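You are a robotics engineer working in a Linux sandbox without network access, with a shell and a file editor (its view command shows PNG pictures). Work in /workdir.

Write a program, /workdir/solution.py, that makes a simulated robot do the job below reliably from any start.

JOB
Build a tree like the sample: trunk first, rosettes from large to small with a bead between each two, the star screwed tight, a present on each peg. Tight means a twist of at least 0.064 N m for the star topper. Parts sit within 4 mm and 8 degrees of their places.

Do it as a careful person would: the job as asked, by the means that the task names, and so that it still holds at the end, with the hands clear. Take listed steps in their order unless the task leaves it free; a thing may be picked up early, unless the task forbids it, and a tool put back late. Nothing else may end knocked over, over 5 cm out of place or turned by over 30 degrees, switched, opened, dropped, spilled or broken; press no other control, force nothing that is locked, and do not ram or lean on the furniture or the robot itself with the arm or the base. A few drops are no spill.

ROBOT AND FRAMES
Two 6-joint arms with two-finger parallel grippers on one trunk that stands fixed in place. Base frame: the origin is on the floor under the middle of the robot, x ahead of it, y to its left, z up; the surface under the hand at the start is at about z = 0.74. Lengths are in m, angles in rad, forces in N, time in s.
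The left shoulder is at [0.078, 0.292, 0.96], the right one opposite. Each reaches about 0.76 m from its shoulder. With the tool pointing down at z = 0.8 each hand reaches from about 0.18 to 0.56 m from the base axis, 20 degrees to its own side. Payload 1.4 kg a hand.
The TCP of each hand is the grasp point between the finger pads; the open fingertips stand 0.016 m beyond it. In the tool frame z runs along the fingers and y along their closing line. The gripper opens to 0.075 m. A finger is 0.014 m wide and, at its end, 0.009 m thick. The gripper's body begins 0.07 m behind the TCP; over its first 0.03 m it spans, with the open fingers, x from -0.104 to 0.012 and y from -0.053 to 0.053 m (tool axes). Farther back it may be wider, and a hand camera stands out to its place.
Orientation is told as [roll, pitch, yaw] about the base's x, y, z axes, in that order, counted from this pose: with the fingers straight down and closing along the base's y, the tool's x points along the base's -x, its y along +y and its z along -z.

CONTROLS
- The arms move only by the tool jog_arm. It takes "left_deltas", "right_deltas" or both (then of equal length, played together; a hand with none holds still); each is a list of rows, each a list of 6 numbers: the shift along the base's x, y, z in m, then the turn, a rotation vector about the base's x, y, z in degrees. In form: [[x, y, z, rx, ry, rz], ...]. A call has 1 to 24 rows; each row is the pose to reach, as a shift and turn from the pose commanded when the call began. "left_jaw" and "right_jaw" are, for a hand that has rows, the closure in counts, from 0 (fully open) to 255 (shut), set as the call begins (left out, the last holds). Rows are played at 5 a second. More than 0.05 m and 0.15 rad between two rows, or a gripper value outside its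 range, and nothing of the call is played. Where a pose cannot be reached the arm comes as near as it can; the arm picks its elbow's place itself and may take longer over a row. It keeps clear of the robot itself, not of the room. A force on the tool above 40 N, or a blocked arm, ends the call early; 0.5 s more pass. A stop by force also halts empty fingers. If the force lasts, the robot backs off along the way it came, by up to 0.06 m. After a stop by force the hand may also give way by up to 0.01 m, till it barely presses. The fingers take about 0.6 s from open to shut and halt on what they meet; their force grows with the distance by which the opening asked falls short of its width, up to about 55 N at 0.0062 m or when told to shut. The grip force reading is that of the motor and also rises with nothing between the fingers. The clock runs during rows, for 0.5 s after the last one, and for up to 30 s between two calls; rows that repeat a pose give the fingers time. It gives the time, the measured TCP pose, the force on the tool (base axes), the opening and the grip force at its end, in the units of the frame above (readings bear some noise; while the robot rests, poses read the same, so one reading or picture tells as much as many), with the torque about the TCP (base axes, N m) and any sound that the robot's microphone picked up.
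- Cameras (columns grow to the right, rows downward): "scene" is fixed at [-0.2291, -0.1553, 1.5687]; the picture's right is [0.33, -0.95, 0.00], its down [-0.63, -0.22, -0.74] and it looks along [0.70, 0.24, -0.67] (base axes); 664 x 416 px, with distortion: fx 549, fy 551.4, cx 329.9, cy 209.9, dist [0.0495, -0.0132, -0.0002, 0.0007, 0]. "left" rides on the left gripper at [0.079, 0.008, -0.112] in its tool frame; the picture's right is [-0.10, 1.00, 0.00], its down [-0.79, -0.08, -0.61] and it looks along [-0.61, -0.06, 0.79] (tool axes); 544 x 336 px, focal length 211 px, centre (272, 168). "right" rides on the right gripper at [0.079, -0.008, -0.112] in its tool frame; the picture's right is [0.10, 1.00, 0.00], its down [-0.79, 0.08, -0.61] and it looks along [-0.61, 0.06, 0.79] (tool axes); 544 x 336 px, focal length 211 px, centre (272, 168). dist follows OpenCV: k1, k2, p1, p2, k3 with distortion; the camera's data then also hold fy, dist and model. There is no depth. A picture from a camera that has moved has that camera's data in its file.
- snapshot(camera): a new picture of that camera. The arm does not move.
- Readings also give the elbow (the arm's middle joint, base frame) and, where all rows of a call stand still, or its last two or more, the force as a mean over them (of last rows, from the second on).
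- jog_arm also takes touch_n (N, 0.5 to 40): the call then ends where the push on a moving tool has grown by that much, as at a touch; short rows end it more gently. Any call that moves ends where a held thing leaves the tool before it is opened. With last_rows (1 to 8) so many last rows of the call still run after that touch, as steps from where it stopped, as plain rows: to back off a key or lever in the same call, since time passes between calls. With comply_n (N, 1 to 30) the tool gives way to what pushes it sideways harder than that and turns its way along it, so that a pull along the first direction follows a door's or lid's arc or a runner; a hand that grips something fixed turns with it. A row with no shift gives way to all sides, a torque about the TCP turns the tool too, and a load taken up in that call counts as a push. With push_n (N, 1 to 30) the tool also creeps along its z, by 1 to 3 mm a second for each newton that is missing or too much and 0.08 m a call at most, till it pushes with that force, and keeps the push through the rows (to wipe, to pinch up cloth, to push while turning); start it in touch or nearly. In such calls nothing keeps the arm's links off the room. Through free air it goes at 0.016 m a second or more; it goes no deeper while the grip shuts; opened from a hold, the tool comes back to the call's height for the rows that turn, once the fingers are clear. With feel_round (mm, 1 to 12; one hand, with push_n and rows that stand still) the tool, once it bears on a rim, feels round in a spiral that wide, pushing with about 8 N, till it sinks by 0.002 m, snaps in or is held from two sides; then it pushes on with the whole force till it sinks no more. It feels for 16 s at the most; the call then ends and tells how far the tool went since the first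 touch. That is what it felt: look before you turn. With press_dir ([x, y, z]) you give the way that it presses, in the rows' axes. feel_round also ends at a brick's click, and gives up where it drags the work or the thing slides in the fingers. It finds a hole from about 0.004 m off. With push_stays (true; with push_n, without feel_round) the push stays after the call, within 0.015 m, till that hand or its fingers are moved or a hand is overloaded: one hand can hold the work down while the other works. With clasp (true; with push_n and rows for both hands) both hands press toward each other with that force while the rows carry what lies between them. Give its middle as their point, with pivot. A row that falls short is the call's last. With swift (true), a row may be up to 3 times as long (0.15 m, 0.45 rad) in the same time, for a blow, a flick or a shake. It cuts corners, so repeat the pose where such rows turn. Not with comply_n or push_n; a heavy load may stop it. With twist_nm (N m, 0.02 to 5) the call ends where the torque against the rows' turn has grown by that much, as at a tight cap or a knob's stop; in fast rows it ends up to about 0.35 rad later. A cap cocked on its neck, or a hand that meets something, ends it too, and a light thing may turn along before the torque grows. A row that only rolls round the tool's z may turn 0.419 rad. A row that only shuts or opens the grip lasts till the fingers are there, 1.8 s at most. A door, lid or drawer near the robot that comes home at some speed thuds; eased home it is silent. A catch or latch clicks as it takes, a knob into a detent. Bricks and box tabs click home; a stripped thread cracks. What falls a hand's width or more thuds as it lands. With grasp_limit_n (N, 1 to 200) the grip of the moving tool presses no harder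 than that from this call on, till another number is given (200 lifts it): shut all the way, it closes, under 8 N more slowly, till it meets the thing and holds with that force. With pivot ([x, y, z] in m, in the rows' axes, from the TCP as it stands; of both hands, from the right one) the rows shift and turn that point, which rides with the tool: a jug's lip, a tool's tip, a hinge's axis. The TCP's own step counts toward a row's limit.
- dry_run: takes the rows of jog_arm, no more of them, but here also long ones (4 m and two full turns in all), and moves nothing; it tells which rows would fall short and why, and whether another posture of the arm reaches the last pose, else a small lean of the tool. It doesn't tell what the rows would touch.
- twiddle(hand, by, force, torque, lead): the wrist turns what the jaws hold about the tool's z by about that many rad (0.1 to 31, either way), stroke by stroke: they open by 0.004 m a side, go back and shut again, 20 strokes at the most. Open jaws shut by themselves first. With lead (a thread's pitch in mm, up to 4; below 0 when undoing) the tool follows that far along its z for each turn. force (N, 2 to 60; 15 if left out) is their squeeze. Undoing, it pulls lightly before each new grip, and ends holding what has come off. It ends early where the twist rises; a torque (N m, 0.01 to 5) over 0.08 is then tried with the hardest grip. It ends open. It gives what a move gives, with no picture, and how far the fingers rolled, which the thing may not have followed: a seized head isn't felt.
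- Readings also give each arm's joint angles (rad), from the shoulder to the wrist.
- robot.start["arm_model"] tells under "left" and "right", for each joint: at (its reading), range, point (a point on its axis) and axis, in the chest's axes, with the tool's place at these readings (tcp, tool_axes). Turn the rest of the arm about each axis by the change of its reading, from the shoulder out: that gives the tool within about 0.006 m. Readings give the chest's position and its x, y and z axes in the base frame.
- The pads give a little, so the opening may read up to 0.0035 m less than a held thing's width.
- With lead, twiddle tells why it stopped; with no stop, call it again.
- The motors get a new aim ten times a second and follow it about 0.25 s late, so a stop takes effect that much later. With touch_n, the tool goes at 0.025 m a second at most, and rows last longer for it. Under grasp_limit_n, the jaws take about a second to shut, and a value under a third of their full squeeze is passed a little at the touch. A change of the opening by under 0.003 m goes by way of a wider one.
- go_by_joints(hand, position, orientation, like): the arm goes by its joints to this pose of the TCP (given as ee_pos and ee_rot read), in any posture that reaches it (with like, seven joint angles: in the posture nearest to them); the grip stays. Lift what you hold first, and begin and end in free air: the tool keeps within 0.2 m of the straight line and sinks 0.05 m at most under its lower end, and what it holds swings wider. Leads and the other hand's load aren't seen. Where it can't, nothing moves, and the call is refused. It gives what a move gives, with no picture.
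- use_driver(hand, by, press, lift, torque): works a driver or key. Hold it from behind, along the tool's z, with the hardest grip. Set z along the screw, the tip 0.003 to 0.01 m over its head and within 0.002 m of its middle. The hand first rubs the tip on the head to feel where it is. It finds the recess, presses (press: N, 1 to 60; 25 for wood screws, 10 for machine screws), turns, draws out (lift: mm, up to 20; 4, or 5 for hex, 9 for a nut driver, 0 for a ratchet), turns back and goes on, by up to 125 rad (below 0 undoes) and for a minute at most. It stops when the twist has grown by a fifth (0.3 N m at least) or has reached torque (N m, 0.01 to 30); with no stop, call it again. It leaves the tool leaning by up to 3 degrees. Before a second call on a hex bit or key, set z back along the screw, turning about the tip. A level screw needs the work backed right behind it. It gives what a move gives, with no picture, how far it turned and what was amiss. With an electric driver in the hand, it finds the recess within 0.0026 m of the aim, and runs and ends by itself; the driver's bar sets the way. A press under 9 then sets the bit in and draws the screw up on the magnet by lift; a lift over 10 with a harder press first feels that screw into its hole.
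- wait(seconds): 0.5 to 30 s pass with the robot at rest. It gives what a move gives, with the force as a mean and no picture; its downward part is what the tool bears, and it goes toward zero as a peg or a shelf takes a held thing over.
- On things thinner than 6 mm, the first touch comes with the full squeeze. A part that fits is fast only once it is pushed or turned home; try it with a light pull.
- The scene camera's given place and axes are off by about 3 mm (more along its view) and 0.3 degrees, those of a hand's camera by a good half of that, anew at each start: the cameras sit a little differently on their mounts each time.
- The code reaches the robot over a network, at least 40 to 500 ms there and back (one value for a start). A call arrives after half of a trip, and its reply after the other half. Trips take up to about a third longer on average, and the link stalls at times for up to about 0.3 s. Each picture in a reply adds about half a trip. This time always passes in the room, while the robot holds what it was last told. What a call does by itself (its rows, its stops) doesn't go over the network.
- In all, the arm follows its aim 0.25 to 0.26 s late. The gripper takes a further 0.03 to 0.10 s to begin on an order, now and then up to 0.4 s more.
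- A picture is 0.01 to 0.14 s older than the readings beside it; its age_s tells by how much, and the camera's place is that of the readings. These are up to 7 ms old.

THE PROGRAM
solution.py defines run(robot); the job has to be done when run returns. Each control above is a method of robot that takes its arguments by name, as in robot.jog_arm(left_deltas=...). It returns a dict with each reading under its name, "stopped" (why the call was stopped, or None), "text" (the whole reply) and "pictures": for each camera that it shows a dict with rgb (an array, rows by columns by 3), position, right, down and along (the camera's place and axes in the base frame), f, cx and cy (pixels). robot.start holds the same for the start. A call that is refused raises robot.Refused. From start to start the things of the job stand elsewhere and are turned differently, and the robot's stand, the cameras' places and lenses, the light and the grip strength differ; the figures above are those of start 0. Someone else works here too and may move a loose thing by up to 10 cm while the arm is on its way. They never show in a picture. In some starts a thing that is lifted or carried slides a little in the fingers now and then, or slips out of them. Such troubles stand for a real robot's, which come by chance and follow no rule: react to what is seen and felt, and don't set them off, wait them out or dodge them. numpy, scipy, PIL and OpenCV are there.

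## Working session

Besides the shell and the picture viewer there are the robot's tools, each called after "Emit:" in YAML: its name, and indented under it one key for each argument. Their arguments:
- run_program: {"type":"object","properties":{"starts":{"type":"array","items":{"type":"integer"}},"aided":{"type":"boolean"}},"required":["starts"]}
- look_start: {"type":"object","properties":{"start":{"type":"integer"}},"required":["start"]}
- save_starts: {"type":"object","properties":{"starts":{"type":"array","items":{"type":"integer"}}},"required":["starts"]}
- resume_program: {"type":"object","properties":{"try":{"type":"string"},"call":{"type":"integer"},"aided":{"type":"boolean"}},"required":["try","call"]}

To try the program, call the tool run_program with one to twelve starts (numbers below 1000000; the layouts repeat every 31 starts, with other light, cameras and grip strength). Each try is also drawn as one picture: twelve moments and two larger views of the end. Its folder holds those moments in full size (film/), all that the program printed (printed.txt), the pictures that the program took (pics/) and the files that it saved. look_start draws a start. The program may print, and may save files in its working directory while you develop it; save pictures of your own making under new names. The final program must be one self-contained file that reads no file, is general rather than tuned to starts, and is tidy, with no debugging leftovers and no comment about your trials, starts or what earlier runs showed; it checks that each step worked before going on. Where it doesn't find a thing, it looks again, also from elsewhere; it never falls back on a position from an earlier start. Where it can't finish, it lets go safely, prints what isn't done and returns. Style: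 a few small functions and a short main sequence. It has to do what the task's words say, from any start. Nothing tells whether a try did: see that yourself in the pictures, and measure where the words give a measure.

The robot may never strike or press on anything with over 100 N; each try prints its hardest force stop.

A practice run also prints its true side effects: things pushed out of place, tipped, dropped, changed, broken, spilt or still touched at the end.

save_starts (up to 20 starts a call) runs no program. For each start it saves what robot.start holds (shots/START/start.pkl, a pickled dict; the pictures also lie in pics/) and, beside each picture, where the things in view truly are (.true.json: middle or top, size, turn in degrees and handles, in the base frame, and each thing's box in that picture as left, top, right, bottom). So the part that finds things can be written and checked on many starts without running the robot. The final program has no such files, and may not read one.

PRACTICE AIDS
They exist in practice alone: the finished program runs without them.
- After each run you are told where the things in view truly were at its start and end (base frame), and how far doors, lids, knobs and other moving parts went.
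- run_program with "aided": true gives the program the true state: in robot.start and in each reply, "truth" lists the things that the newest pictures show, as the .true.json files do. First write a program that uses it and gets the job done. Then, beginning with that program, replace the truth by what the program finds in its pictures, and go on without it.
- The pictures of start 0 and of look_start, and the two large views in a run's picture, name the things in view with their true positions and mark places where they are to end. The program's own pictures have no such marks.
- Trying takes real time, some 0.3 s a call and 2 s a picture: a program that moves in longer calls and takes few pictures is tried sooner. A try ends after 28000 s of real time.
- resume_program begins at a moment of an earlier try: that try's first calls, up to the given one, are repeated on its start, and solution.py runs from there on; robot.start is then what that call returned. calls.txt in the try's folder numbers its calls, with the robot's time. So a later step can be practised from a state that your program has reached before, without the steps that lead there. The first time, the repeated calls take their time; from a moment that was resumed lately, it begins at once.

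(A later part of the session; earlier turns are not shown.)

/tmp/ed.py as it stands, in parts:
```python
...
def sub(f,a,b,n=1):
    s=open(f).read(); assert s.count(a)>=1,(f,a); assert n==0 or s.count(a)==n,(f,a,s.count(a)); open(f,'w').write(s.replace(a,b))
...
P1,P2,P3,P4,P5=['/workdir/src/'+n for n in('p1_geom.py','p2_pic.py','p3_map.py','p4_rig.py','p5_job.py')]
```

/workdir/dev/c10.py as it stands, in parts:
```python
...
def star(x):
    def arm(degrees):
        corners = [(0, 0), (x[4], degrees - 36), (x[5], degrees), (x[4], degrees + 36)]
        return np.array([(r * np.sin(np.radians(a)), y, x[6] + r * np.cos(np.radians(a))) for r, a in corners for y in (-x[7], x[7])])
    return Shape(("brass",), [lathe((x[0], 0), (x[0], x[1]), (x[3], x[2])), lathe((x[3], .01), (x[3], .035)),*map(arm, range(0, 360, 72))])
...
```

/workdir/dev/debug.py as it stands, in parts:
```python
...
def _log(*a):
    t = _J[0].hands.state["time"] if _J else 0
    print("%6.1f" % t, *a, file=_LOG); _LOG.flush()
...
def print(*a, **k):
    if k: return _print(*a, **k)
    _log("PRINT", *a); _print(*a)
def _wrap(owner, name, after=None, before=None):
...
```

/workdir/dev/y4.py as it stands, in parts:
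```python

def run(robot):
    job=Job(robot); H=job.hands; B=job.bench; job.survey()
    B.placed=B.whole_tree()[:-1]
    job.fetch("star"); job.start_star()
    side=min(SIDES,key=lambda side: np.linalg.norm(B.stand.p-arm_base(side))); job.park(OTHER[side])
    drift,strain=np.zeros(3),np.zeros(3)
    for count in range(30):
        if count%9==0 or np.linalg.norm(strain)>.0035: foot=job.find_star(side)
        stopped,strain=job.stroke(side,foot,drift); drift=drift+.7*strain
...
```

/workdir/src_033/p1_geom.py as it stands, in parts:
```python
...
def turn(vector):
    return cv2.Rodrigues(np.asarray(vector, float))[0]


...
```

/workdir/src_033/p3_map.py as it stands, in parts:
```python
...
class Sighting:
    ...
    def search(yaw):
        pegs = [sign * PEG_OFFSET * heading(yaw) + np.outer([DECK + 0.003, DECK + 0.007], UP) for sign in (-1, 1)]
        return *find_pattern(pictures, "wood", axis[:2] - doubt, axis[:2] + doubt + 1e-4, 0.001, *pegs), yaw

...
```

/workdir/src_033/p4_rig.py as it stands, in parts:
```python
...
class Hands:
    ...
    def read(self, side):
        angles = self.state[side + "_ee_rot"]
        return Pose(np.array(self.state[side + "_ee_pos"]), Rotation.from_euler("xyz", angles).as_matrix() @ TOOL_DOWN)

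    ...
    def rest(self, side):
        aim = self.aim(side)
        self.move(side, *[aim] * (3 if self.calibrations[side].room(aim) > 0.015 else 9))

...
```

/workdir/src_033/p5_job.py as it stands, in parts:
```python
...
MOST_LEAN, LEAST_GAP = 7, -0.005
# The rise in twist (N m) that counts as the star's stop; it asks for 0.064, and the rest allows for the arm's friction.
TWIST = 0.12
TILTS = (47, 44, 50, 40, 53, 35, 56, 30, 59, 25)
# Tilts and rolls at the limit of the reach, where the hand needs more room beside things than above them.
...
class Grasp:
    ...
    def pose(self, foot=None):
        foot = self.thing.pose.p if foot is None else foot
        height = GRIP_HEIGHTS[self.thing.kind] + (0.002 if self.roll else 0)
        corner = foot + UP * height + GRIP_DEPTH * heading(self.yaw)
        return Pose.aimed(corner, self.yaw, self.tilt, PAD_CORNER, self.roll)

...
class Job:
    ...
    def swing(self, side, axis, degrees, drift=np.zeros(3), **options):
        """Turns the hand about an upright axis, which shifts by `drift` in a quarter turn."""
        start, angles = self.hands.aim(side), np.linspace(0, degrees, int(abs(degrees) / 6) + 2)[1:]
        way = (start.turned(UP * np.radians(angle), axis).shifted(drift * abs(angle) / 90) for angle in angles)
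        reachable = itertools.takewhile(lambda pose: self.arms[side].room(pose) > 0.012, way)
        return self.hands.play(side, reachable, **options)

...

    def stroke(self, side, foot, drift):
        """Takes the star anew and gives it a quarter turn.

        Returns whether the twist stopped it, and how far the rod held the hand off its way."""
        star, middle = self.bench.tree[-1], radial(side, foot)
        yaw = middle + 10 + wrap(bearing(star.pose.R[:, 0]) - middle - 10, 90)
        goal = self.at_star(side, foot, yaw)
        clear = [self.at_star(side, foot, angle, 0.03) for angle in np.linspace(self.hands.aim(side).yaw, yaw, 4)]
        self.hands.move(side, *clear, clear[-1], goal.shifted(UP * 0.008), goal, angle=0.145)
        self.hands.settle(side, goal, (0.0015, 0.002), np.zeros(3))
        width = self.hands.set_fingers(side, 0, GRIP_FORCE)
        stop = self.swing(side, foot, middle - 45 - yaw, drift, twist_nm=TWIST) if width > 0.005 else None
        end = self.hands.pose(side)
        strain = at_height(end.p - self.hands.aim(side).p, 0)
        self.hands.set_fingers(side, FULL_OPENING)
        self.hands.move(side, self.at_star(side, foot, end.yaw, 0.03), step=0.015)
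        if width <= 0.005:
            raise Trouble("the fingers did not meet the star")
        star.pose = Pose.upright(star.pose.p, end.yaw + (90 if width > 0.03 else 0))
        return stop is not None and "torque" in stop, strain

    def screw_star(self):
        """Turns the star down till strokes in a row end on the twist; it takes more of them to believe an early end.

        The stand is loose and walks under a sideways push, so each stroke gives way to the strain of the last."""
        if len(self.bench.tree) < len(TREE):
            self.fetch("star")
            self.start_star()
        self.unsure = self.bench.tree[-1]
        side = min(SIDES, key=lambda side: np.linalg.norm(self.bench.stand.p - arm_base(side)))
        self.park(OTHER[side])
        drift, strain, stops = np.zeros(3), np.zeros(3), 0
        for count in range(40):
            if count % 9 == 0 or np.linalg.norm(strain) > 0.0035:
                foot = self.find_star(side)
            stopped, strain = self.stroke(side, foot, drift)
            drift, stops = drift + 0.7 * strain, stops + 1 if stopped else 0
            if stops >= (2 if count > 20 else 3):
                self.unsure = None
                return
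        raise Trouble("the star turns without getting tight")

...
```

Emit:
run_program:
  starts: [186,183,197]
  aided: true

```text
start 186: the program ran to its end; ended at 83 s after 46 calls; force stops 0; side effects: rt star is still touched; picture: runs/035_start186/film.png
truly, at the start (base frame, m): tree stand middle [0.489, 0.07, 0.868], turned -88.0 degrees; tree trunk middle [0.362, -0.124, 0.754], turned -62.0 degrees; paper rosette middle [0.59, 0.304, 0.749], turned -72.0 degrees; spacer bead middle [0.469, 0.259, 0.748], turned -96.0 degrees; paper rosette middle [0.642, -0.086, 0.749], turned -96.0 degrees; spacer bead middle [0.356, 0.189, 0.748], turned 107.0 degrees; paper rosette middle [0.47, 0.486, 0.749], turned -123.0 degrees; spacer bead middle [0.342, 0.093, 0.748], turned -99.0 degrees; paper rosette middle [0.536, -0.283, 0.749], turned 65.0 degrees; spacer bead middle [0.446, -0.079, 0.748], turned -61.0 degrees; paper rosette middle [0.382, 0.267, 0.749], turned -103.0 degrees; spacer bead middle [0.331, 0.013, 0.748], turned -93.0 degrees; paper rosette middle [0.487, -0.167, 0.749], turned -94.0 degrees; round present middle [0.61, 0.146, 0.755], turned -51.0 degrees; round present middle [0.637, 0.041, 0.755], turned 43.0 degrees; star topper middle [0.634, -0.286, 0.774], turned 124.0 degrees
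truly, at the end (base frame, m): tree stand middle [0.489, 0.07, 0.868], turned -88.0 degrees; tree trunk middle [0.362, -0.124, 0.754], turned -62.0 degrees; paper rosette middle [0.59, 0.304, 0.749], turned -72.0 degrees; spacer bead middle [0.469, 0.259, 0.748], turned -96.0 degrees; paper rosette middle [0.642, -0.086, 0.749], turned -96.0 degrees; spacer bead middle [0.356, 0.189, 0.748], turned 107.0 degrees; paper rosette middle [0.47, 0.486, 0.749], turned -123.0 degrees; spacer bead middle [0.342, 0.093, 0.748], turned -99.0 degrees; paper rosette middle [0.536, -0.283, 0.749], turned 65.0 degrees; paper rosette middle [0.382, 0.267, 0.749], turned -103.0 degrees; paper rosette middle [0.487, -0.167, 0.749], turned -94.0 degrees; round present middle [0.637, 0.041, 0.755], turned 43.0 degrees; star topper middle [0.49, 0.071, 1.06], turned -139.0 degrees
~~~~~~~~~^^
  File "solution.py", line 1486, in start_star
    self.onto_rod(0.003)
    ~~~~~~~~~~~~~^^^^^^^
  File "solution.py", line 1404, in onto_rod
    return self.enter(self.bench.stand, bare_rod(self.bench.stack_top), yaw, depth), yaw
           ~~~~~~~~~~^^^^^^^^^^^^^^^^^^^^^^^^^^^^^^^^^^^^^^^^^^^^^^^^^^^^^^^^^^^^^^
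  File "solution.py", line 1387, in enter
    top = self.line_up(pin, shape, yaw)
  File "solution.py", line 1362, in line_up
    raise Trouble(f"the cameras do not show the {hold.thing.kind} over its pin")
<run_path>.Trouble: the cameras do not show the star over its pin

start 183: the program ran to its end; ended at 76 s after 46 calls; force stops 0; side effects: rt star is still touched; picture: runs/035_start183/film.png
truly, at the start (base frame, m): tree stand middle [0.514, -0.074, 0.868], turned -87.0 degrees; tree trunk middle [0.362, -0.234, 0.754], turned 144.0 degrees; paper rosette middle [0.608, 0.135, 0.749], turned -94.0 degrees; spacer bead middle [0.353, 0.103, 0.748], turned -99.0 degrees; paper rosette middle [0.605, -0.336, 0.749], turned -9.0 degrees; spacer bead middle [0.488, 0.106, 0.748], turned -106.0 degrees; paper rosette middle [0.404, 0.273, 0.749], turned -96.0 degrees; spacer bead middle [0.347, -0.061, 0.748], turned 94.0 degrees; paper rosette middle [0.52, -0.475, 0.749], turned -89.0 degrees; spacer bead middle [0.403, -0.162, 0.748], turned -69.0 degrees; paper rosette middle [0.422, 0.1, 0.749], turned -88.0 degrees; spacer bead middle [0.339, -0.138, 0.748], turned -119.0 degrees; paper rosette middle [0.421, -0.322, 0.749], turned -75.0 degrees; round present middle [0.672, -0.089, 0.755], turned 22.0 degrees; round present middle [0.612, -0.133, 0.755], turned -80.0 degrees; star topper middle [0.358, -0.322, 0.774], turned -83.0 degrees
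truly, at the end (base frame, m): tree stand middle [0.514, -0.074, 0.868], turned -87.0 degrees; tree trunk middle [0.362, -0.234, 0.754], turned 144.0 degrees; paper rosette middle [0.608, 0.135, 0.749], turned -94.0 degrees; paper rosette middle [0.605, -0.336, 0.749], turned -9.0 degrees; spacer bead middle [0.488, 0.106, 0.748], turned -106.0 degrees; paper rosette middle [0.404, 0.273, 0.749], turned -96.0 degrees; spacer bead middle [0.347, -0.061, 0.748], turned 94.0 degrees; paper rosette middle [0.52, -0.475, 0.749], turned -89.0 degrees; spacer bead middle [0.403, -0.162, 0.748], turned -69.0 degrees; paper rosette middle [0.422, 0.1, 0.749], turned -88.0 degrees; spacer bead middle [0.339, -0.138, 0.748], turned -119.0 degrees; paper rosette middle [0.421, -0.322, 0.749], turned -75.0 degrees; round present middle [0.672, -0.089, 0.755], turned 22.0 degrees; round present middle [0.612, -0.133, 0.755], turned -80.0 degrees; star topper middle [0.511, -0.075, 1.06], turned 27.0 degrees; sample tree middle [0.823, -0.119, 0.897], turned -94.0 degrees
~~~~~~~~~^^
  File "solution.py", line 1486, in start_star
    self.onto_rod(0.003)
    ~~~~~~~~~~~~~^^^^^^^
  File "solution.py", line 1404, in onto_rod
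    return self.enter(self.bench.stand, bare_rod(self.bench.stack_top), yaw, depth), yaw
           ~~~~~~~~~~^^^^^^^^^^^^^^^^^^^^^^^^^^^^^^^^^^^^^^^^^^^^^^^^^^^^^^^^^^^^^^
  File "solution.py", line 1387, in enter
    top = self.line_up(pin, shape, yaw)
  File "solution.py", line 1362, in line_up
    raise Trouble(f"the cameras do not show the {hold.thing.kind} over its pin")
<run_path>.Trouble: the cameras do not show the star over its pin

start 197: the program ran to its end; ended at 89 s after 46 calls; force stops 0; side effects: rt star is still touched; picture: runs/035_start197/film.png
truly, at the start (base frame, m): tree stand middle [0.505, -0.12, 0.868], turned -89.0 degrees; tree trunk middle [0.349, -0.268, 0.754], turned -115.0 degrees; paper rosette middle [0.579, 0.093, 0.749], turned -78.0 degrees; spacer bead middle [0.33, 0.041, 0.748], turned -90.0 degrees; paper rosette middle [0.607, -0.321, 0.749], turned -101.0 degrees; spacer bead middle [0.407, -0.017, 0.748], turned -119.0 degrees; paper rosette middle [0.458, 0.267, 0.749], turned -103.0 degrees; spacer bead middle [0.409, -0.126, 0.748], turned -90.0 degrees; paper rosette middle [0.411, -0.399, 0.749], turned 13.0 degrees; spacer bead middle [0.339, -0.046, 0.748], turned -126.0 degrees; paper rosette middle [0.438, 0.086, 0.749], turned -78.0 degrees; spacer bead middle [0.345, -0.141, 0.748], turned -91.0 degrees; paper rosette middle [0.439, -0.289, 0.749], turned -68.0 degrees; round present middle [0.672, -0.108, 0.755], turned 20.0 degrees; round present middle [0.607, -0.053, 0.755], turned -121.0 degrees; star topper middle [0.566, -0.47, 0.774], turned 57.0 degrees
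truly, at the end (base frame, m): tree stand middle [0.505, -0.12, 0.868], turned -89.0 degrees; tree trunk middle [0.349, -0.268, 0.754], turned -115.0 degrees; paper rosette middle [0.579, 0.093, 0.749], turned -78.0 degrees; spacer bead middle [0.33, 0.041, 0.748], turned -90.0 degrees; paper rosette middle [0.607, -0.321, 0.749], turned -101.0 degrees; spacer bead middle [0.407, -0.017, 0.748], turned -119.0 degrees; paper rosette middle [0.458, 0.267, 0.749], turned -103.0 degrees; spacer bead middle [0.409, -0.126, 0.748], turned -90.0 degrees; paper rosette middle [0.411, -0.399, 0.749], turned 13.0 degrees; spacer bead middle [0.339, -0.046, 0.748], turned -126.0 degrees; paper rosette middle [0.438, 0.086, 0.749], turned -78.0 degrees; spacer bead middle [0.345, -0.141, 0.748], turned -91.0 degrees; paper rosette middle [0.439, -0.289, 0.749], turned -68.0 degrees; round present middle [0.672, -0.108, 0.755], turned 20.0 degrees; round present middle [0.607, -0.053, 0.755], turned -121.0 degrees; star topper middle [0.504, -0.121, 1.061], turned 22.0 degrees
~~~~~~~~~^^
  File "solution.py", line 1486, in start_star
    self.onto_rod(0.003)
    ~~~~~~~~~~~~~^^^^^^^
  File "solution.py", line 1404, in onto_rod
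    return self.enter(self.bench.stand, bare_rod(self.bench.stack_top), yaw, depth), yaw
           ~~~~~~~~~~^^^^^^^^^^^^^^^^^^^^^^^^^^^^^^^^^^^^^^^^^^^^^^^^^^^^^^^^^^^^^^
  File "solution.py", line 1387, in enter
    top = self.line_up(pin, shape, yaw)
  File "solution.py", line 1362, in line_up
    raise Trouble(f"the cameras do not show the {hold.thing.kind} over its pin")
<run_path>.Trouble: the cameras do not show the star over its pin
```

```bash
cd /workdir && grep -A8 "def bare_rod" src/p2_pic.py; grep -E "locate|offset" runs/035_start186/log.txt | tail -5; sed -i 's/^def run(robot):/_bare=bare_rod\nbare_rod=lambda top: _bare(DECK)\ndef run(robot):/' dev/y4.py && dev/mk.sh dev/y4.py
```

```text
def bare_rod(bare_from):
    """The rod down from its tip, as far as no part covers it; on a full rod, the thread with the last hub."""
    shoulder, end = SHOULDER_OF_ROD - ROD_TOP, max(bare_from - ROD_TOP, -0.11)
    thread = lathe((.0028, shoulder), (.0028, 0))
    if end > shoulder - 0.005:
        return Shape(("wood", "brass", "brown"), [thread, lathe((.0103, end - .01), (.0103, end))], (end - 0.008, 1))
    return Shape(("wood", "brass"), [thread, lathe((.004, end), (.004, shoulder))], (end + 0.004, 1))


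  81.3    locate #15 right brass sup 0.97 [0.4, -0.3, 0.2]
  81.3    locate #16 left brass sup 0.76 [0.5, 0.5, -1.8]
  81.3    locate #15 right brown sup 0.17 [-0.9, 0.2, -0.8]
  81.3    locate #16 left brown sup 0.45 [-1.0, -0.4, -2.5]
  81.3 offset NONE
1763 solution.py
```

Emit:
run_program:
  starts: [186,183,197]
  aided: true

```text
start 186: the program ran to its end; ended at 719 s after 356 calls; force stops 0; side effects: none; picture: runs/036_start186/film.png
truly, at the start (base frame, m): tree stand middle [0.489, 0.07, 0.868], turned -88.0 degrees; tree trunk middle [0.362, -0.124, 0.754], turned -62.0 degrees; paper rosette middle [0.59, 0.304, 0.749], turned -72.0 degrees; spacer bead middle [0.469, 0.259, 0.748], turned -96.0 degrees; paper rosette middle [0.642, -0.086, 0.749], turned -96.0 degrees; spacer bead middle [0.356, 0.189, 0.748], turned 107.0 degrees; paper rosette middle [0.47, 0.486, 0.749], turned -123.0 degrees; spacer bead middle [0.342, 0.093, 0.748], turned -99.0 degrees; paper rosette middle [0.536, -0.283, 0.749], turned 65.0 degrees; spacer bead middle [0.446, -0.079, 0.748], turned -61.0 degrees; paper rosette middle [0.382, 0.267, 0.749], turned -103.0 degrees; spacer bead middle [0.331, 0.013, 0.748], turned -93.0 degrees; paper rosette middle [0.487, -0.167, 0.749], turned -94.0 degrees; round present middle [0.61, 0.146, 0.755], turned -51.0 degrees; round present middle [0.637, 0.041, 0.755], turned 43.0 degrees; star topper middle [0.634, -0.286, 0.774], turned 124.0 degrees
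truly, at the end (base frame, m): tree stand middle [0.494, 0.081, 0.868], turned -105.0 degrees; tree trunk middle [0.362, -0.124, 0.754], turned -62.0 degrees; paper rosette middle [0.59, 0.304, 0.749], turned -72.0 degrees; spacer bead middle [0.469, 0.259, 0.748], turned -96.0 degrees; paper rosette middle [0.642, -0.086, 0.749], turned -96.0 degrees; spacer bead middle [0.356, 0.189, 0.748], turned 107.0 degrees; paper rosette middle [0.47, 0.486, 0.749], turned -123.0 degrees; spacer bead middle [0.342, 0.093, 0.748], turned -99.0 degrees; paper rosette middle [0.536, -0.283, 0.749], turned 65.0 degrees; spacer bead middle [0.446, -0.079, 0.748], turned -61.0 degrees; paper rosette middle [0.382, 0.267, 0.749], turned -103.0 degrees; spacer bead middle [0.331, 0.013, 0.748], turned -93.0 degrees; paper rosette middle [0.487, -0.167, 0.749], turned -94.0 degrees; round present middle [0.61, 0.146, 0.755], turned -51.0 degrees; round present middle [0.637, 0.041, 0.755], turned 43.0 degrees; star topper middle [0.494, 0.081, 1.019], turned -155.0 degrees

start 183: the program ran to its end; ended at 744 s after 363 calls; force stops 0; side effects: none; picture: runs/036_start183/film.png
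truly, at the start (base frame, m): tree stand middle [0.514, -0.074, 0.868], turned -87.0 degrees; tree trunk middle [0.362, -0.234, 0.754], turned 144.0 degrees; paper rosette middle [0.608, 0.135, 0.749], turned -94.0 degrees; spacer bead middle [0.353, 0.103, 0.748], turned -99.0 degrees; paper rosette middle [0.605, -0.336, 0.749], turned -9.0 degrees; spacer bead middle [0.488, 0.106, 0.748], turned -106.0 degrees; paper rosette middle [0.404, 0.273, 0.749], turned -96.0 degrees; spacer bead middle [0.347, -0.061, 0.748], turned 94.0 degrees; paper rosette middle [0.52, -0.475, 0.749], turned -89.0 degrees; spacer bead middle [0.403, -0.162, 0.748], turned -69.0 degrees; paper rosette middle [0.422, 0.1, 0.749], turned -88.0 degrees; spacer bead middle [0.339, -0.138, 0.748], turned -119.0 degrees; paper rosette middle [0.421, -0.322, 0.749], turned -75.0 degrees; round present middle [0.672, -0.089, 0.755], turned 22.0 degrees; round present middle [0.612, -0.133, 0.755], turned -80.0 degrees; star topper middle [0.358, -0.322, 0.774], turned -83.0 degrees
truly, at the end (base frame, m): tree stand middle [0.499, -0.077, 0.868], turned -106.0 degrees; tree trunk middle [0.362, -0.234, 0.754], turned 144.0 degrees; paper rosette middle [0.608, 0.135, 0.749], turned -94.0 degrees; paper rosette middle [0.605, -0.336, 0.749], turned -9.0 degrees; spacer bead middle [0.488, 0.106, 0.748], turned -106.0 degrees; spacer bead middle [0.347, -0.061, 0.748], turned 94.0 degrees; paper rosette middle [0.52, -0.475, 0.749], turned -89.0 degrees; spacer bead middle [0.403, -0.162, 0.748], turned -69.0 degrees; paper rosette middle [0.422, 0.1, 0.749], turned -88.0 degrees; spacer bead middle [0.339, -0.138, 0.748], turned -119.0 degrees; paper rosette middle [0.421, -0.322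, 0.749], turned -75.0 degrees; round present middle [0.672, -0.089, 0.755], turned 22.0 degrees; round present middle [0.612, -0.133, 0.755], turned -80.0 degrees; star topper middle [0.499, -0.077, 1.019], turned 8.0 degrees; sample tree middle [0.823, -0.119, 0.897], turned -94.0 degrees

start 197: the program ran to its end; ended at 813 s after 370 calls; force stops 0; side effects: none; picture: runs/036_start197/film.png
truly, at the start (base frame, m): tree stand middle [0.505, -0.12, 0.868], turned -89.0 degrees; tree trunk middle [0.349, -0.268, 0.754], turned -115.0 degrees; paper rosette middle [0.579, 0.093, 0.749], turned -78.0 degrees; spacer bead middle [0.33, 0.041, 0.748], turned -90.0 degrees; paper rosette middle [0.607, -0.321, 0.749], turned -101.0 degrees; spacer bead middle [0.407, -0.017, 0.748], turned -119.0 degrees; paper rosette middle [0.458, 0.267, 0.749], turned -103.0 degrees; spacer bead middle [0.409, -0.126, 0.748], turned -90.0 degrees; paper rosette middle [0.411, -0.399, 0.749], turned 13.0 degrees; spacer bead middle [0.339, -0.046, 0.748], turned -126.0 degrees; paper rosette middle [0.438, 0.086, 0.749], turned -78.0 degrees; spacer bead middle [0.345, -0.141, 0.748], turned -91.0 degrees; paper rosette middle [0.439, -0.289, 0.749], turned -68.0 degrees; round present middle [0.672, -0.108, 0.755], turned 20.0 degrees; round present middle [0.607, -0.053, 0.755], turned -121.0 degrees; star topper middle [0.566, -0.47, 0.774], turned 57.0 degrees
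truly, at the end (base frame, m): tree stand middle [0.486, -0.118, 0.868], turned -108.0 degrees; tree trunk middle [0.349, -0.268, 0.754], turned -115.0 degrees; paper rosette middle [0.579, 0.093, 0.749], turned -78.0 degrees; spacer bead middle [0.33, 0.041, 0.748], turned -90.0 degrees; paper rosette middle [0.607, -0.321, 0.749], turned -101.0 degrees; spacer bead middle [0.407, -0.017, 0.748], turned -119.0 degrees; paper rosette middle [0.458, 0.267, 0.749], turned -103.0 degrees; spacer bead middle [0.406, -0.127, 0.748], turned -94.0 degrees; paper rosette middle [0.411, -0.399, 0.749], turned 13.0 degrees; spacer bead middle [0.339, -0.046, 0.748], turned -126.0 degrees; paper rosette middle [0.438, 0.086, 0.749], turned -78.0 degrees; spacer bead middle [0.345, -0.141, 0.748], turned -91.0 degrees; paper rosette middle [0.439, -0.289, 0.749], turned -68.0 degrees; round present middle [0.672, -0.108, 0.755], turned 20.0 degrees; round present middle [0.607, -0.053, 0.755], turned -121.0 degrees; star topper middle [0.486, -0.118, 1.019], turned 4.0 degrees
```

```bash
cd /workdir; cat > dev/y5.py <<'E'
import sys,re
for r in sys.argv[1:]:
    print('==',r); line=''
    for l in open(f'/workdir/runs/{r}/log.txt'):
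        if 'stroke True' in l: print(l[:60].strip(), re.findall(r'\], (-?[\d.]+), \d\)',l))
        if 'TRIAL' in l: print(line); line=''; print(l.strip())
        m=re.search(r'TR (\S+) +hand (\S+) aim (\S+) star (\S+) stand (\S+) rel (\S+) Tz (\S+)',l)
        if m:
            if m[1][0] in '+-': line+=' %s/%s/%+.0f'%(m[6],m[5],float(m[7])*100)
            else: line+='\n  %s h%s a%s star %s st %s rel %s Tz %s:'%m.groups()
    print(line)
E
python dev/y5.py 036_start186 036_start183 036_start197
```

```text
== 036_start186
509.6 stroke True plate 37 w 48 Tz -0.07 strain [0.0, 0.0] ['-93.0', '-142.0']

518.0 TRIAL one stop

  near h-53.1 a-53.2 star -142 st -93 rel 311 Tz -0.01:
  grip h-52.9 a-53.2 star -142 st -93 rel 311 Tz -0.1: 311/-93/-8 312/-93/-12 313/-93/-4 314/-93/-9 315/-93/-12 316/-93/-9 316/-92/-9 317/-92/-12 318/-92/-10
  loose h-28.3 a-28.2 star -117 st -92 rel 335 Tz -0.07:
548.7 TRIAL ramp

  swung h-39.5 a-40.2 star -128 st -92 rel 324 Tz 0.03: 323/-92/+10 322/-92/+9 321/-92/+9 320/-92/+14 319/-92/+10 318/-92/+12 317/-92/+14 316/-92/+9 315/-92/+10 314/-92/+6 313/-92/+9 312/-92/+8 311/-92/+12 310/-92/+7 309/-92/+16 309/-93/+17 309/-93/+21 309/-94/+18 309/-95/+29 309/-96/+23
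  open h-59.6 a-60.2 star -146 st -96 rel 310 Tz 0.03:
  away h-58.3 a-58.3 star -146 st -96 rel 310 Tz 0.0:
  near h-58.3 a-58.3 star -146 st -96 rel 310 Tz 0.01:
  grip h-57.8 a-58.3 star -146 st -96 rel 310 Tz -0.01: 310/-96/-7 311/-96/-9 312/-96/-12 314/-96/-5 315/-96/-12 316/-96/-3 317/-96/-9 318/-96/-10 319/-96/-3
  loose h-33.4 a-33.3 star -121 st -96 rel 335 Tz -0.06:
626.6 TRIAL two stops

  stop h-59.4 a-59.4 star -147 st -97 rel 310 Tz -0.09:
  open h-59.3 a-59.4 star -147 st -97 rel 310 Tz -0.03:
  away h-59.0 a-59.4 star -147 st -97 rel 310 Tz -0.01:
  near h-59.2 a-59.4 star -147 st -97 rel 310 Tz -0.01:
  grip h-59.3 a-59.4 star -147 st -97 rel 310 Tz 0.02:
  stop h-61.1 a-61.1 star -149 st -101 rel 312 Tz -0.1:
  open h-61.0 a-61.1 star -149 st -101 rel 312 Tz 0.01:
  away h-60.8 a-61.1 star -149 st -101 rel 312 Tz -0.01:
  near h-61.1 a-61.1 star -149 st -101 rel 312 Tz 0.01:
  grip h-60.5 a-61.1 star -149 st -101 rel 312 Tz -0.01: 312/-101/-6 313/-101/-4 314/-101/-10 315/-101/-10 316/-101/-10 318/-101/-9 319/-101/-10 319/-101/-7 321/-101/-8
  loose h-35.8 a-36.1 star -124 st -101 rel 337 Tz -0.04:
671.1 TRIAL stop and press

  stop h-63.4 a-63.4 star -151 st -102 rel 311 Tz -0.09: 309/-102/-3 309/-103/+3 309/-104/+12
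  open h-68.4 a-69.4 star -155 st -104 rel 309 Tz 0.06:
  away h-68.2 a-68.3 star -155 st -104 rel 309 Tz 0.03:
  near h-68.5 a-68.3 star -155 st -104 rel 309 Tz -0.02:
  grip h-68.0 a-68.3 star -155 st -104 rel 309 Tz 0.04: 309/-104/-7 310/-104/-8 311/-104/-7 312/-104/-9 313/-104/-8 314/-104/-12 315/-104/-10 316/-104/+2 317/-104/-2
  loose h-43.2 a-43.3 star -131 st -104 rel 333 Tz 0.0:
  stop h-67.5 a-67.5 star -155 st -105 rel 310 Tz -0.07:
  open h-67.3 a-67.5 star -155 st -105 rel 310 Tz -0.04:
  away h-67.0 a-67.5 star -155 st -105 rel 310 Tz 0.0:
== 036_start183
519.0 stroke True plate 28 w 10 Tz -0.05 strain [0.0, 0.0] ['-86.0', '28.0']

528.0 TRIAL one stop

  near h28.0 a27.8 star 28 st -86 rel 114 Tz -0.01:
  grip h27.5 a27.8 star 28 st -87 rel 115 Tz 0.02: 115/-87/-8 116/-87/-11 117/-87/-13 118/-87/-9 119/-87/-10 119/-86/-11 120/-86/-10 121/-86/-18 122/-86/-10
  loose h51.9 a52.8 star 52 st -86 rel 138 Tz -0.04:
561.6 TRIAL ramp

  swung h41.4 a40.8 star 42 st -86 rel 128 Tz 0.11: 126/-86/+9 126/-86/+14 125/-86/+12 124/-86/+9 123/-86/+7 122/-86/+13 121/-86/+12 120/-86/+12 119/-86/+11 118/-86/+12 117/-86/+10 116/-86/+9 115/-86/+16 114/-86/+17 114/-87/+21 114/-87/+21 114/-88/+19 114/-89/+26 114/-89/+25 114/-90/+25
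  open h21.2 a20.8 star 24 st -90 rel 114 Tz 0.04:
  away h21.7 a22.2 star 24 st -90 rel 114 Tz -0.04:
  near h21.8 a22.2 star 24 st -90 rel 114 Tz 0.01:
  grip h22.9 a22.2 star 24 st -90 rel 114 Tz 0.11: 114/-90/+2 115/-90/-1 116/-90/-8 117/-90/-7 118/-90/-5 119/-90/-11 120/-90/-11 121/-90/-10 122/-90/-9
  loose h47.5 a47.2 star 48 st -90 rel 138 Tz -0.09:
644.4 TRIAL two stops

  stop h24.0 a24.0 star 24 st -90 rel 114 Tz -0.04:
  open h24.0 a24.0 star 24 st -90 rel 114 Tz -0.01:
  away h23.8 a24.0 star 24 st -90 rel 114 Tz -0.05:
  near h23.7 a24.0 star 24 st -90 rel 114 Tz -0.01:
  grip h24.4 a24.0 star 25 st -90 rel 115 Tz -0.02:
  stop h23.4 a23.4 star 24 st -93 rel 117 Tz -0.03:
  open h23.4 a23.4 star 23 st -93 rel 116 Tz 0.03:
  away h23.5 a23.4 star 23 st -93 rel 116 Tz 0.02:
  near h23.4 a23.4 star 23 st -93 rel 116 Tz 0.01:
  grip h24.0 a23.4 star 24 st -92 rel 116 Tz -0.05: 117/-92/-12 118/-92/-12 119/-92/-10 120/-92/-11 121/-92/-11 122/-92/-10 123/-92/-10 124/-92/-8 125/-92/-5
  loose h49.3 a48.4 star 50 st -92 rel 142 Tz -0.04:
693.3 TRIAL stop and press

  stop h21.8 a21.8 star 22 st -93 rel 115 Tz -0.03: 114/-93/+18 114/-95/+19 114/-96/+18
  open h16.1 a15.8 star 18 st -96 rel 114 Tz 0.01:
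  away h16.6 a17.1 star 18 st -96 rel 114 Tz 0.0:
  near h16.6 a17.1 star 18 st -96 rel 114 Tz -0.01:
  grip h18.4 a17.1 star 19 st -96 rel 115 Tz 0.02: 115/-95/-8 115/-95/-8 116/-95/-12 117/-95/-8 118/-95/-6 119/-95/-11 120/-95/-9 122/-95/-5 122/-95/-4
  loose h43.6 a42.1 star 44 st -93 rel 137 Tz -0.03:
  stop h7.9 a7.9 star 8 st -106 rel 114 Tz 0.05:
  open h7.8 a7.9 star 8 st -106 rel 114 Tz 0.0:
  away h8.1 a7.9 star 8 st -106 rel 114 Tz 0.01:
== 036_start197
561.0 stroke True plate 23 w 10 Tz 0.0 strain [0.0, 0.0] dr ['-88.0', '23.0']

570.9 TRIAL one stop

  near h23.1 a23.0 star 23 st -88 rel 111 Tz -0.01:
  grip h23.5 a23.0 star 23 st -88 rel 111 Tz -0.03: 111/-88/-12 112/-88/-10 113/-88/-12 114/-88/-18 115/-88/-15 116/-88/-13 117/-88/-6 118/-88/-11 119/-88/-9
  loose h47.4 a48.0 star 47 st -88 rel 135 Tz -0.07:
607.9 TRIAL ramp

  swung h36.8 a36.0 star 37 st -88 rel 125 Tz 0.07: 123/-88/+12 123/-88/+11 121/-88/+10 120/-88/+14 119/-88/+8 118/-88/+12 117/-88/+13 116/-88/+8 115/-88/+8 115/-88/+12 114/-88/+6 113/-88/+12 112/-88/+8 111/-88/+14 111/-89/+19 111/-90/+21 111/-90/+23 111/-91/+24 111/-92/+22 111/-93/+29
  open h16.4 a16.0 star 18 st -93 rel 111 Tz 0.03:
  away h17.4 a17.7 star 18 st -93 rel 111 Tz 0.03:
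  near h17.5 a17.7 star 18 st -93 rel 111 Tz 0.0:
  grip h18.8 a17.7 star 19 st -92 rel 111 Tz 0.03: 112/-92/-2 112/-92/-1 113/-92/-15 115/-92/-8 115/-92/-9 116/-92/-6 118/-92/-10 118/-92/-9 119/-92/-4
  loose h43.5 a42.7 star 44 st -89 rel 133 Tz -0.09:
702.9 TRIAL two stops

  stop h20.8 a20.8 star 21 st -91 rel 112 Tz -0.06:
  open h20.7 a20.8 star 21 st -91 rel 112 Tz 0.02:
  away h20.7 a20.8 star 21 st -91 rel 112 Tz 0.01:
  near h20.6 a20.8 star 21 st -91 rel 112 Tz -0.02:
  grip h22.1 a20.8 star 22 st -90 rel 112 Tz -0.06:
  stop h21.1 a21.1 star 21 st -94 rel 115 Tz -0.05:
  open h20.6 a21.1 star 21 st -94 rel 115 Tz 0.02:
  away h20.5 a21.1 star 21 st -94 rel 115 Tz -0.01:
  near h20.7 a21.1 star 21 st -94 rel 115 Tz -0.03:
  grip h21.7 a21.1 star 22 st -93 rel 115 Tz -0.1: 116/-93/-12 116/-93/-7 117/-93/-9 118/-93/-10 119/-93/-13 120/-93/-14 121/-93/-10 123/-93/-11 122/-92/-4
  loose h47.1 a46.1 star 47 st -92 rel 139 Tz -0.03:
757.9 TRIAL stop and press

  stop h18.5 a18.5 star 19 st -93 rel 112 Tz -0.02: 111/-93/+13 111/-95/+19 111/-96/+21
  open h13.1 a12.5 star 15 st -96 rel 111 Tz -0.01:
  away h13.8 a14.1 star 15 st -96 rel 111 Tz -0.01:
  near h14.3 a14.1 star 15 st -96 rel 111 Tz -0.02:
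  grip h15.9 a14.1 star 16 st -96 rel 112 Tz 0.09: 112/-96/-13 114/-96/-9 115/-96/-10 115/-95/-9 116/-95/-8 117/-95/-11 118/-95/-8 118/-94/-13 119/-94/-9
  loose h40.8 a39.1 star 41 st -93 rel 134 Tz -0.09:
  stop h3.6 a3.6 star 4 st -108 rel 112 Tz -0.04:
  open h3.8 a3.6 star 4 st -108 rel 112 Tz 0.03:
  away h4.1 a3.6 star 4 st -108 rel 112 Tz 0.02:
```

```bash
cd /workdir && cat > /tmp/e2.py <<'E'
exec(open('/tmp/ed.py').read())
sub(P5,'''# The rise in twist (N m) that counts as the star's stop; it asks for 0.064, and the rest allows for the arm's friction.
TWIST = 0.12
''','''# The rise in twist (N m) that stops a stroke, and the twist that the wrist has to read on a tight star.
# The job asks for 0.064; the rest allows for the arm's friction.
TWIST, TIGHT = 0.12, 0.14
''')
sub(P5,'''    def stroke(self, side, foot, drift):
        """Takes the star anew and gives it a quarter turn.

        Returns whether the twist stopped it, and how far the rod held the hand off its way."""
''','''    def press_home(self, side, foot):
        """Turns on after a stop, from which the arm springs back a little; True once the wrist reads a tight star."""
        twists = [0.0]
        while len(twists) < 5 and np.mean(twists[-2:]) < TIGHT:
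            self.swing(side, foot, -2)
            self.hands.rest(side)
            twists.append(self.hands.state[side + "_wrist_torque"][2])
        return np.mean(twists[-2:]) >= TIGHT

    def stroke(self, side, foot, drift):
        """Takes the star anew and gives it a quarter turn.

        Returns the number of signs that it is tight, and how far the rod held the hand off its way."""
''')
sub(P5,'''        end = self.hands.pose(side)
        strain =''','''        signs = 1 + self.press_home(side, foot) if stop and "torque" in stop else 0
        end = self.hands.pose(side)
        strain =''')
sub(P5,'''        return stop is not None and "torque" in stop, strain''','''        return signs, strain''')
sub(P5,'''"""Turns the star down till strokes in a row end on the twist; it takes more of them to believe an early end.''',
 '''"""Turns the star down till there are two signs in a row that it is tight, or three if that comes early.''')
sub(P5,'''        drift, strain, stops = np.zeros(3), np.zeros(3), 0''','''        drift, strain, in_a_row = np.zeros(3), np.zeros(3), 0''')
sub(P5,'''            stopped, strain = self.stroke(side, foot, drift)
            drift, stops = drift + 0.7 * strain, stops + 1 if stopped else 0
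            if stops >= (2 if count > 20 else 3):''','''            signs, strain = self.stroke(side, foot, drift)
            drift, in_a_row = drift + 0.7 * strain, in_a_row + signs if signs else 0
            if in_a_row >= (2 if count > 20 else 3):''')
E
python /tmp/e2.py && python - <<'E'
import re,glob
n=0;tot=0
for f in glob.glob('/workdir/runs/02*_start*/log.txt')+glob.glob('/workdir/runs/03[0-3]_start*/log.txt'):
    S=''.join(m[0] for m in re.findall(r'stroke (True|False)',open(f).read()))
    if len(S)>10:
        tot+=1
        if 'TF' in S or len(S) not in (25,26): print(f.split('/')[3],len(S),S)
print(tot)
E
cat >> dev/debug.py <<'E'
_wrap(Job, "press_home", lambda r, s, side, foot: _log("pressed", r, s.hands.state[side + "_wrist_torque"][2]))
E
grep -n "press_home" -B2 -A12 src/p5_job.py | sed -n 1,50p
```

```text
56
537-        return triangulate(pictures, [fit.pose.p for fit in fits], star.pose.p[2])
538-
539:    def press_home(self, side, foot):
540-        """Turns on after a stop, from which the arm springs back a little; True once the wrist reads a tight star."""
541-        twists = [0.0]
542-        while len(twists) < 5 and np.mean(twists[-2:]) < TIGHT:
543-            self.swing(side, foot, -2)
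544-            self.hands.rest(side)
545-            twists.append(self.hands.state[side + "_wrist_torque"][2])
546-        return np.mean(twists[-2:]) >= TIGHT
547-
548-    def stroke(self, side, foot, drift):
549-        """Takes the star anew and gives it a quarter turn.
550-
551-        Returns the number of signs that it is tight, and how far the rod held the hand off its way."""
--
558-        width = self.hands.set_fingers(side, 0, GRIP_FORCE)
559-        stop = self.swing(side, foot, middle - 45 - yaw, drift, twist_nm=TWIST) if width > 0.005 else None
560:        signs = 1 + self.press_home(side, foot) if stop and "torque" in stop else 0
561-        end = self.hands.pose(side)
562-        strain = at_height(end.p - self.hands.aim(side).p, 0)
563-        self.hands.set_fingers(side, FULL_OPENING)
564-        self.hands.move(side, self.at_star(side, foot, end.yaw, 0.03), step=0.015)
565-        if width <= 0.005:
566-            raise Trouble("the fingers did not meet the star")
567-        star.pose = Pose.upright(star.pose.p, end.yaw + (90 if width > 0.03 else 0))
568-        return signs, strain
569-
570-    def screw_star(self):
571-        """Turns the star down till there are two signs in a row that it is tight, or three if that comes early.
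572-
```

```bash
cd /workdir && cat src/p2_pic.py
```

```text
# Pictures and the outlines of parts

# Hue range (degrees) and least saturation of each material, in log ratios of red, green and blue.
COLOURS = {"red": (-15, 22, 0.40), "brown": (22, 50, 0.17), "wood": (48, 76, 0.17),
           "gold": (62, 92, 0.40), "brass": (52, 92, 0.22), "green": (112, 178, 0.22)}


class Picture:
    """One camera picture with white-balanced colour classes and the camera's pose."""

    def __init__(self, name, data, tool=None, opening=0.0):
        self.name, self.tool, self.read_tool, self.opening = name, tool, tool, opening
        rgb = data["rgb"].astype(np.float32)
        axes = np.column_stack([data["right"], data["down"], data["along"]])
        self.read = self.pose = Pose(np.array(data["position"]), Rotation.from_matrix(axes).as_matrix())
        self.f = np.array([data["f"], data.get("fy", data["f"])])
        self.centre = np.array([data["cx"], data["cy"]]) - 0.5
        self.dist = np.array(data.get("dist", np.zeros(5)), float)
        logs = np.log(rgb + 6)
        ratios = logs[..., :2] - logs[..., 1:]
        plain = (rgb.min(2) > 70) & (rgb.max(2) < 250)
        ratios -= np.median(ratios[plain], axis=0)
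        self.saturation = np.hypot(ratios[..., 0], ratios[..., 1])
        self.hue = np.degrees(np.arctan2(ratios[..., 1], ratios[..., 0]))
        self.light = rgb.mean(2) / np.median(rgb[plain])
        self.linear = (rgb / 255) ** 2.2
        self.shares = {"dark": np.clip((0.55 - self.light) * 5 + 0.5, 0, 1) * (self.saturation < 0.2)}

    def colour(self, *names):
        """How much each pixel looks like one of these materials, from 0 to 1."""
        for name in set(names) - set(self.shares):
            low, high, least = COLOURS[name]
            self.shares[name] = (np.clip(np.minimum(self.hue - low, high - self.hue) / 8 + 0.5, 0, 1)
                                 * np.clip((self.saturation / least - 1) * 1.5 + 0.5, 0, 1) * (self.light > 0.05))
        return np.minimum(sum(self.shares[name] for name in names), 1).astype(np.float32)

    def project(self, points, pose=None):
        local = (pose or self.pose).local(points)
        flat = local[..., :2] / np.maximum(local[..., 2:], 1e-3)
        r2 = (flat ** 2).sum(-1, keepdims=True)
        return flat * (1 + self.dist[0] * r2 + self.dist[1] * r2 ** 2) * self.f + self.centre

    def rays(self, pixels):
        flat = (np.asarray(pixels, float) - self.centre) / self.f
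        r2 = (flat ** 2).sum(-1, keepdims=True)
        flat = flat / (1 + self.dist[0] * r2 + self.dist[1] * r2 ** 2)
        return unit(np.concatenate([flat, np.ones_like(r2)], axis=-1)) @ self.pose.R.T

    def on_plane(self, pixels, z):
        rays = self.rays(pixels)
        return self.pose.p + rays * (z - self.pose.p[2]) / np.minimum(rays[..., 2:], -1e-3)

    def scale(self, point):
        """Pixels per metre at a point."""
        return self.f[0] / max(self.pose.local(point)[2], 1e-3)

    def shows(self, points, margin=3):
        pixels = self.project(points)
        return ((pixels > margin) & (pixels < np.array(self.light.shape[::-1]) - 1 - margin)).all(-1)


def sample(image, pixels):
    pixels = np.asarray(pixels, np.float32)
    flat = pixels.reshape(-1, pixels.shape[-2], 2)
    values = cv2.remap(image.astype(np.float32), flat[..., 0], flat[..., 1], cv2.INTER_LINEAR)
    return values.reshape(pixels.shape[:-1] + image.shape[2:])


@dataclass
class Shape:
    """A union of convex pieces with its colours; `shown` is the range of heights where its outline can be trusted."""
    colours: tuple
    pieces: list
    shown: tuple = (-1.0, 1.0)


def lathe(*profile):
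    angles = np.linspace(0, 2 * np.pi, 40, endpoint=False)
    return np.array([(r * np.cos(a), r * np.sin(a), z) for r, z in profile for a in angles])


def star_arm(degrees):
    corners = [(0, 0), (0.0143, degrees - 36), (0.026, degrees), (0.0143, degrees + 36)]
    return np.array([(r * np.sin(np.radians(a)), y, STAR_MIDDLE + r * np.cos(np.radians(a)))
                     for r, a in corners for y in (-0.005, 0.005)])


def fingertip(sign):
    corners = [(.0042, 0, 0), (.0042, .002, 0), (-.0058, 0, 0), (-.0058, .002, 0),
               (.0057, 0, -.02), (.0057, .006, -.02), (-.0258, 0, -.02), (-.0258, .006, -.02)]
    return Shape(("dark",), [np.array(corners) * [1, sign, 1]], (-0.014, 1))


SHAPES = {
    "trunk": Shape(("brown",), [lathe((.0148, 0), (.0148, .028))]),
    "bead": Shape(("red",), [lathe((.0078, 0), (.0096, .002), (.0107, .005), (.0108, .008),
                                   (.0107, .011), (.0096, .014), (.0078, .016))]),
    "rosette": Shape(("brass", "brown"), [lathe((.0103, .009), (.0103, .019))], (.011, 1)),
    "present": Shape(("red", "brown", "gold"), [lathe((.014, 0), (.014, .024))]),
    "star": Shape(("brass",), [lathe((.0118, 0), (.0118, .0083), (.0056, .0168)), lathe((.0056, .01), (.0056, .03)),
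                               *map(star_arm, range(0, 360, 72))]),
    "star's foot": Shape(("brass",), [lathe((.0118, 0), (.0118, .0083), (.0056, .0168))], (-1, .015)),
    "peg": Shape(("wood",), [lathe((.004, -PEG_HEIGHT), (.004, 0))]),
}


def bare_rod(bare_from):
    """The rod down from its tip, as far as no part covers it; on a full rod, the thread with the last hub."""
    shoulder, end = SHOULDER_OF_ROD - ROD_TOP, max(bare_from - ROD_TOP, -0.11)
    thread = lathe((.0028, shoulder), (.0028, 0))
    if end > shoulder - 0.005:
        return Shape(("wood", "brass", "brown"), [thread, lathe((.0103, end - .01), (.0103, end))], (end - 0.008, 1))
    return Shape(("wood", "brass"), [thread, lathe((.004, end), (.004, shoulder))], (end + 0.004, 1))


def outline(picture, shape, pose, spacing=1.5):
    """Points on the silhouette in the shape's own axes, and their outward normals in the picture."""
    rims = []
    for piece in shape.pieces:
        hull = cv2.convexHull(picture.project(pose.world(piece)).astype(np.float32), returnPoints=False)[:, 0]
        rim = piece[np.r_[hull, hull[0]]]
        rims.append((rim, picture.project(pose.world(rim)).astype(np.float32)))
    points, normals = [], []
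    for rim, pixels in rims:
        edges = np.diff(pixels, axis=0)
        run = np.r_[0, np.cumsum(np.linalg.norm(edges, axis=1))]
        marks = np.arange(spacing / 2, run[-1], max(spacing, run[-1] / 400))
        here = np.column_stack([np.interp(marks, run, column) for column in rim.T])
        keep = (here[:, 2] > shape.shown[0]) & (here[:, 2] < shape.shown[1]) & picture.shows(pose.world(here))
        for other in (other for _, other in rims if other is not pixels):
            keep &= np.array([cv2.pointPolygonTest(other, pixel, True) < -0.3
                              for pixel in picture.project(pose.world(here)).tolist()], bool)
        points.append(here[keep])
        normals.append(unit(edges[np.searchsorted(run, marks[keep]) - 1, ::-1] * [1, -1]))
    return np.vstack(points), np.vstack(normals)


def find_edges(picture, member, pixels, normals, reach):
    """Along each normal: how far off the material's edge lies, to a fraction of a pixel, and how clear it is."""
    steps = np.arange(-reach - 2, reach + 2.01, 0.5)
    values = sample(member, pixels[:, None] + steps[:, None] * normals[:, None])
    windows = np.lib.stride_tricks.sliding_window_view(values, 9, axis=1)
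    contrast = windows[..., :4].mean(2) - windows[..., 5:].mean(2)
    best = np.argmax(contrast - 0.02 * np.abs(steps[4:-4]), axis=1)
    offset, clear = steps[4:-4][best], contrast[np.arange(len(best)), best]
    for _ in range(2):
        line = pixels[:, None] + (offset[:, None] + np.linspace(-2, 2, 17))[..., None] * normals[:, None]
        colours = sample(picture.linear, line)
        jump = colours[:, 0] - colours[:, -1]
        inside = ((colours - colours[:, -1:]) * jump[:, None]).sum(2) / ((jump ** 2).sum(1, keepdims=True) + 1e-6)
        offset = offset + np.clip(4 * np.clip(inside, 0, 1).mean(1) - 2, -1, 1)
    strength = np.linalg.norm(colours[:, 0] ** 0.45 - colours[:, -1] ** 0.45, axis=1)
    return offset, np.clip(clear, 0, 1) * np.clip(strength / 0.12, 0, 1), line[:, -1]


@dataclass
class Fit:
    pose: Pose
    support: float


def fit_shape(picture, shape, pose, rise=0.02, depth=0.0, lean=0.0, reach=3.0, behind=None):
    """Fits the outline by shifting it across the view; `rise`, `depth` and `lean` are the spreads it is allowed.

    Its support is the share of the outline borne out, leaving aside what the colour `behind` covers."""
    member = picture.colour(*shape.colours)
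    view = unit(pose.p - picture.pose.p)
    side = unit(cross(view, pose.R[:, 2]))
    moves = np.array([side, cross(side, view), view])
    spread = np.array([0.02, rise, depth + 1e-7, lean + 1e-7])

    def moved(state):
        return Pose(pose.p + state[:3] @ moves, turn(view * state[3]) @ pose.R)

    state, support = np.zeros(4), 0.0
    for search in (reach, 2.0, 1.5):
        points, normals = outline(picture, shape, moved(state))
        if len(points) < 6:
            return Fit(pose, 0.0)
        pixels = picture.project(moved(state).world(points))
        miss, clear, beyond = find_edges(picture, member, pixels, normals, search)
        shown = sample(picture.colour(behind), beyond) < 0.4 if behind else np.ones(len(points))
        slopes = np.column_stack([((picture.project(moved(state + nudge).world(points)) - pixels) * normals).sum(1)
                                  for nudge in np.eye(4) * 1e-4]) / 1e-4
        step = np.zeros(4)
        for width in (search, 1.0, 0.5, 0.5):
            weights = shown * clear ** 2 / (1 + ((miss - slopes @ step) / width) ** 2) ** 2 / 0.4 ** 2
            step = np.linalg.solve(slopes.T * weights @ slopes + np.diag(spread ** -2.0),
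                                   slopes.T @ (weights * miss) - state / spread ** 2)
        state = state + step
        borne_out = (clear > 0.35) & (np.abs(miss - slopes @ step) < 0.9)
        support = np.sum(borne_out * shown) / max(shown.sum(), 0.3 * len(points))
    return Fit(moved(state), support)


def search_shape(picture, shape, pose, radius, rise=None, behind=None):
    """The place across the view, within a radius, where the picture holds most of a blob of this shape."""
    pieces = [picture.project(pose.world(piece)) for piece in shape.pieces]
    reach = int(radius * picture.scale(pose.p)) + 1
    low = np.floor(np.vstack(pieces).min(0)).astype(int) - 4
    size = np.ceil(np.vstack(pieces).max(0)).astype(int) + 4 - low
    if size.max() > 600 or reach > 300:
        return Fit(pose, 0.0)
    body = np.zeros(size[::-1], np.uint8)
    for pixels in pieces:
        cv2.fillConvexPoly(body, cv2.convexHull(np.round((pixels - low) * 8).astype(np.int32)), 1, shift=3)

    def match(image, pattern):
        window = cv2.warpAffine(image, np.float32(np.c_[np.eye(2), reach - low]), tuple(size + 2 * reach))
        return cv2.matchTemplate(window, pattern.astype(np.float32), cv2.TM_CCORR).ravel() / body.sum()

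    scores = match(picture.colour(*shape.colours), 1.6 * body - 0.6 * cv2.dilate(body, np.ones((7, 7), np.uint8)))
    if behind:
        scores += match(picture.colour(behind), 0.5 * body)
    shifts = np.stack(np.meshgrid(*[np.arange(-reach, reach + 1)] * 2), axis=-1).reshape(-1, 2)
    up = unit(picture.project(pose.p + UP * 0.001) - picture.project(pose.p))
    far = ((shifts @ [up[1], -up[0]]) ** 2 + (shifts @ up * radius / (rise or radius)) ** 2) / reach ** 2
    best = np.argmax(scores - 0.1 * far)
    ray = picture.rays(picture.project(pose.p) + shifts[best])
    return Fit(Pose(picture.pose.p + ray * np.linalg.norm(pose.p - picture.pose.p), pose.R), scores[best])


def locate(picture, shape, pose, radius, rise=None, behind=None, **freedom):
    start = search_shape(picture, shape, pose, radius, rise, behind).pose
    return fit_shape(picture, shape, start, rise or radius, behind=behind, **freedom)


def triangulate(pictures, points, level):
    """The point where the cameras' rays through these points meet, at about their distance and the given height."""
    rows, values = [UP / 0.003], [level / 0.003]
    for picture, point in zip(pictures, points):
        view = unit(point - picture.pose.p)
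        side = unit(cross(view, UP))
        rows += [side / 0.0008, cross(side, view) / 0.0005, view / 0.005]
        values += [row @ point for row in rows[-3:]]
    return np.linalg.lstsq(np.array(rows), np.array(values), rcond=None)[0]
```

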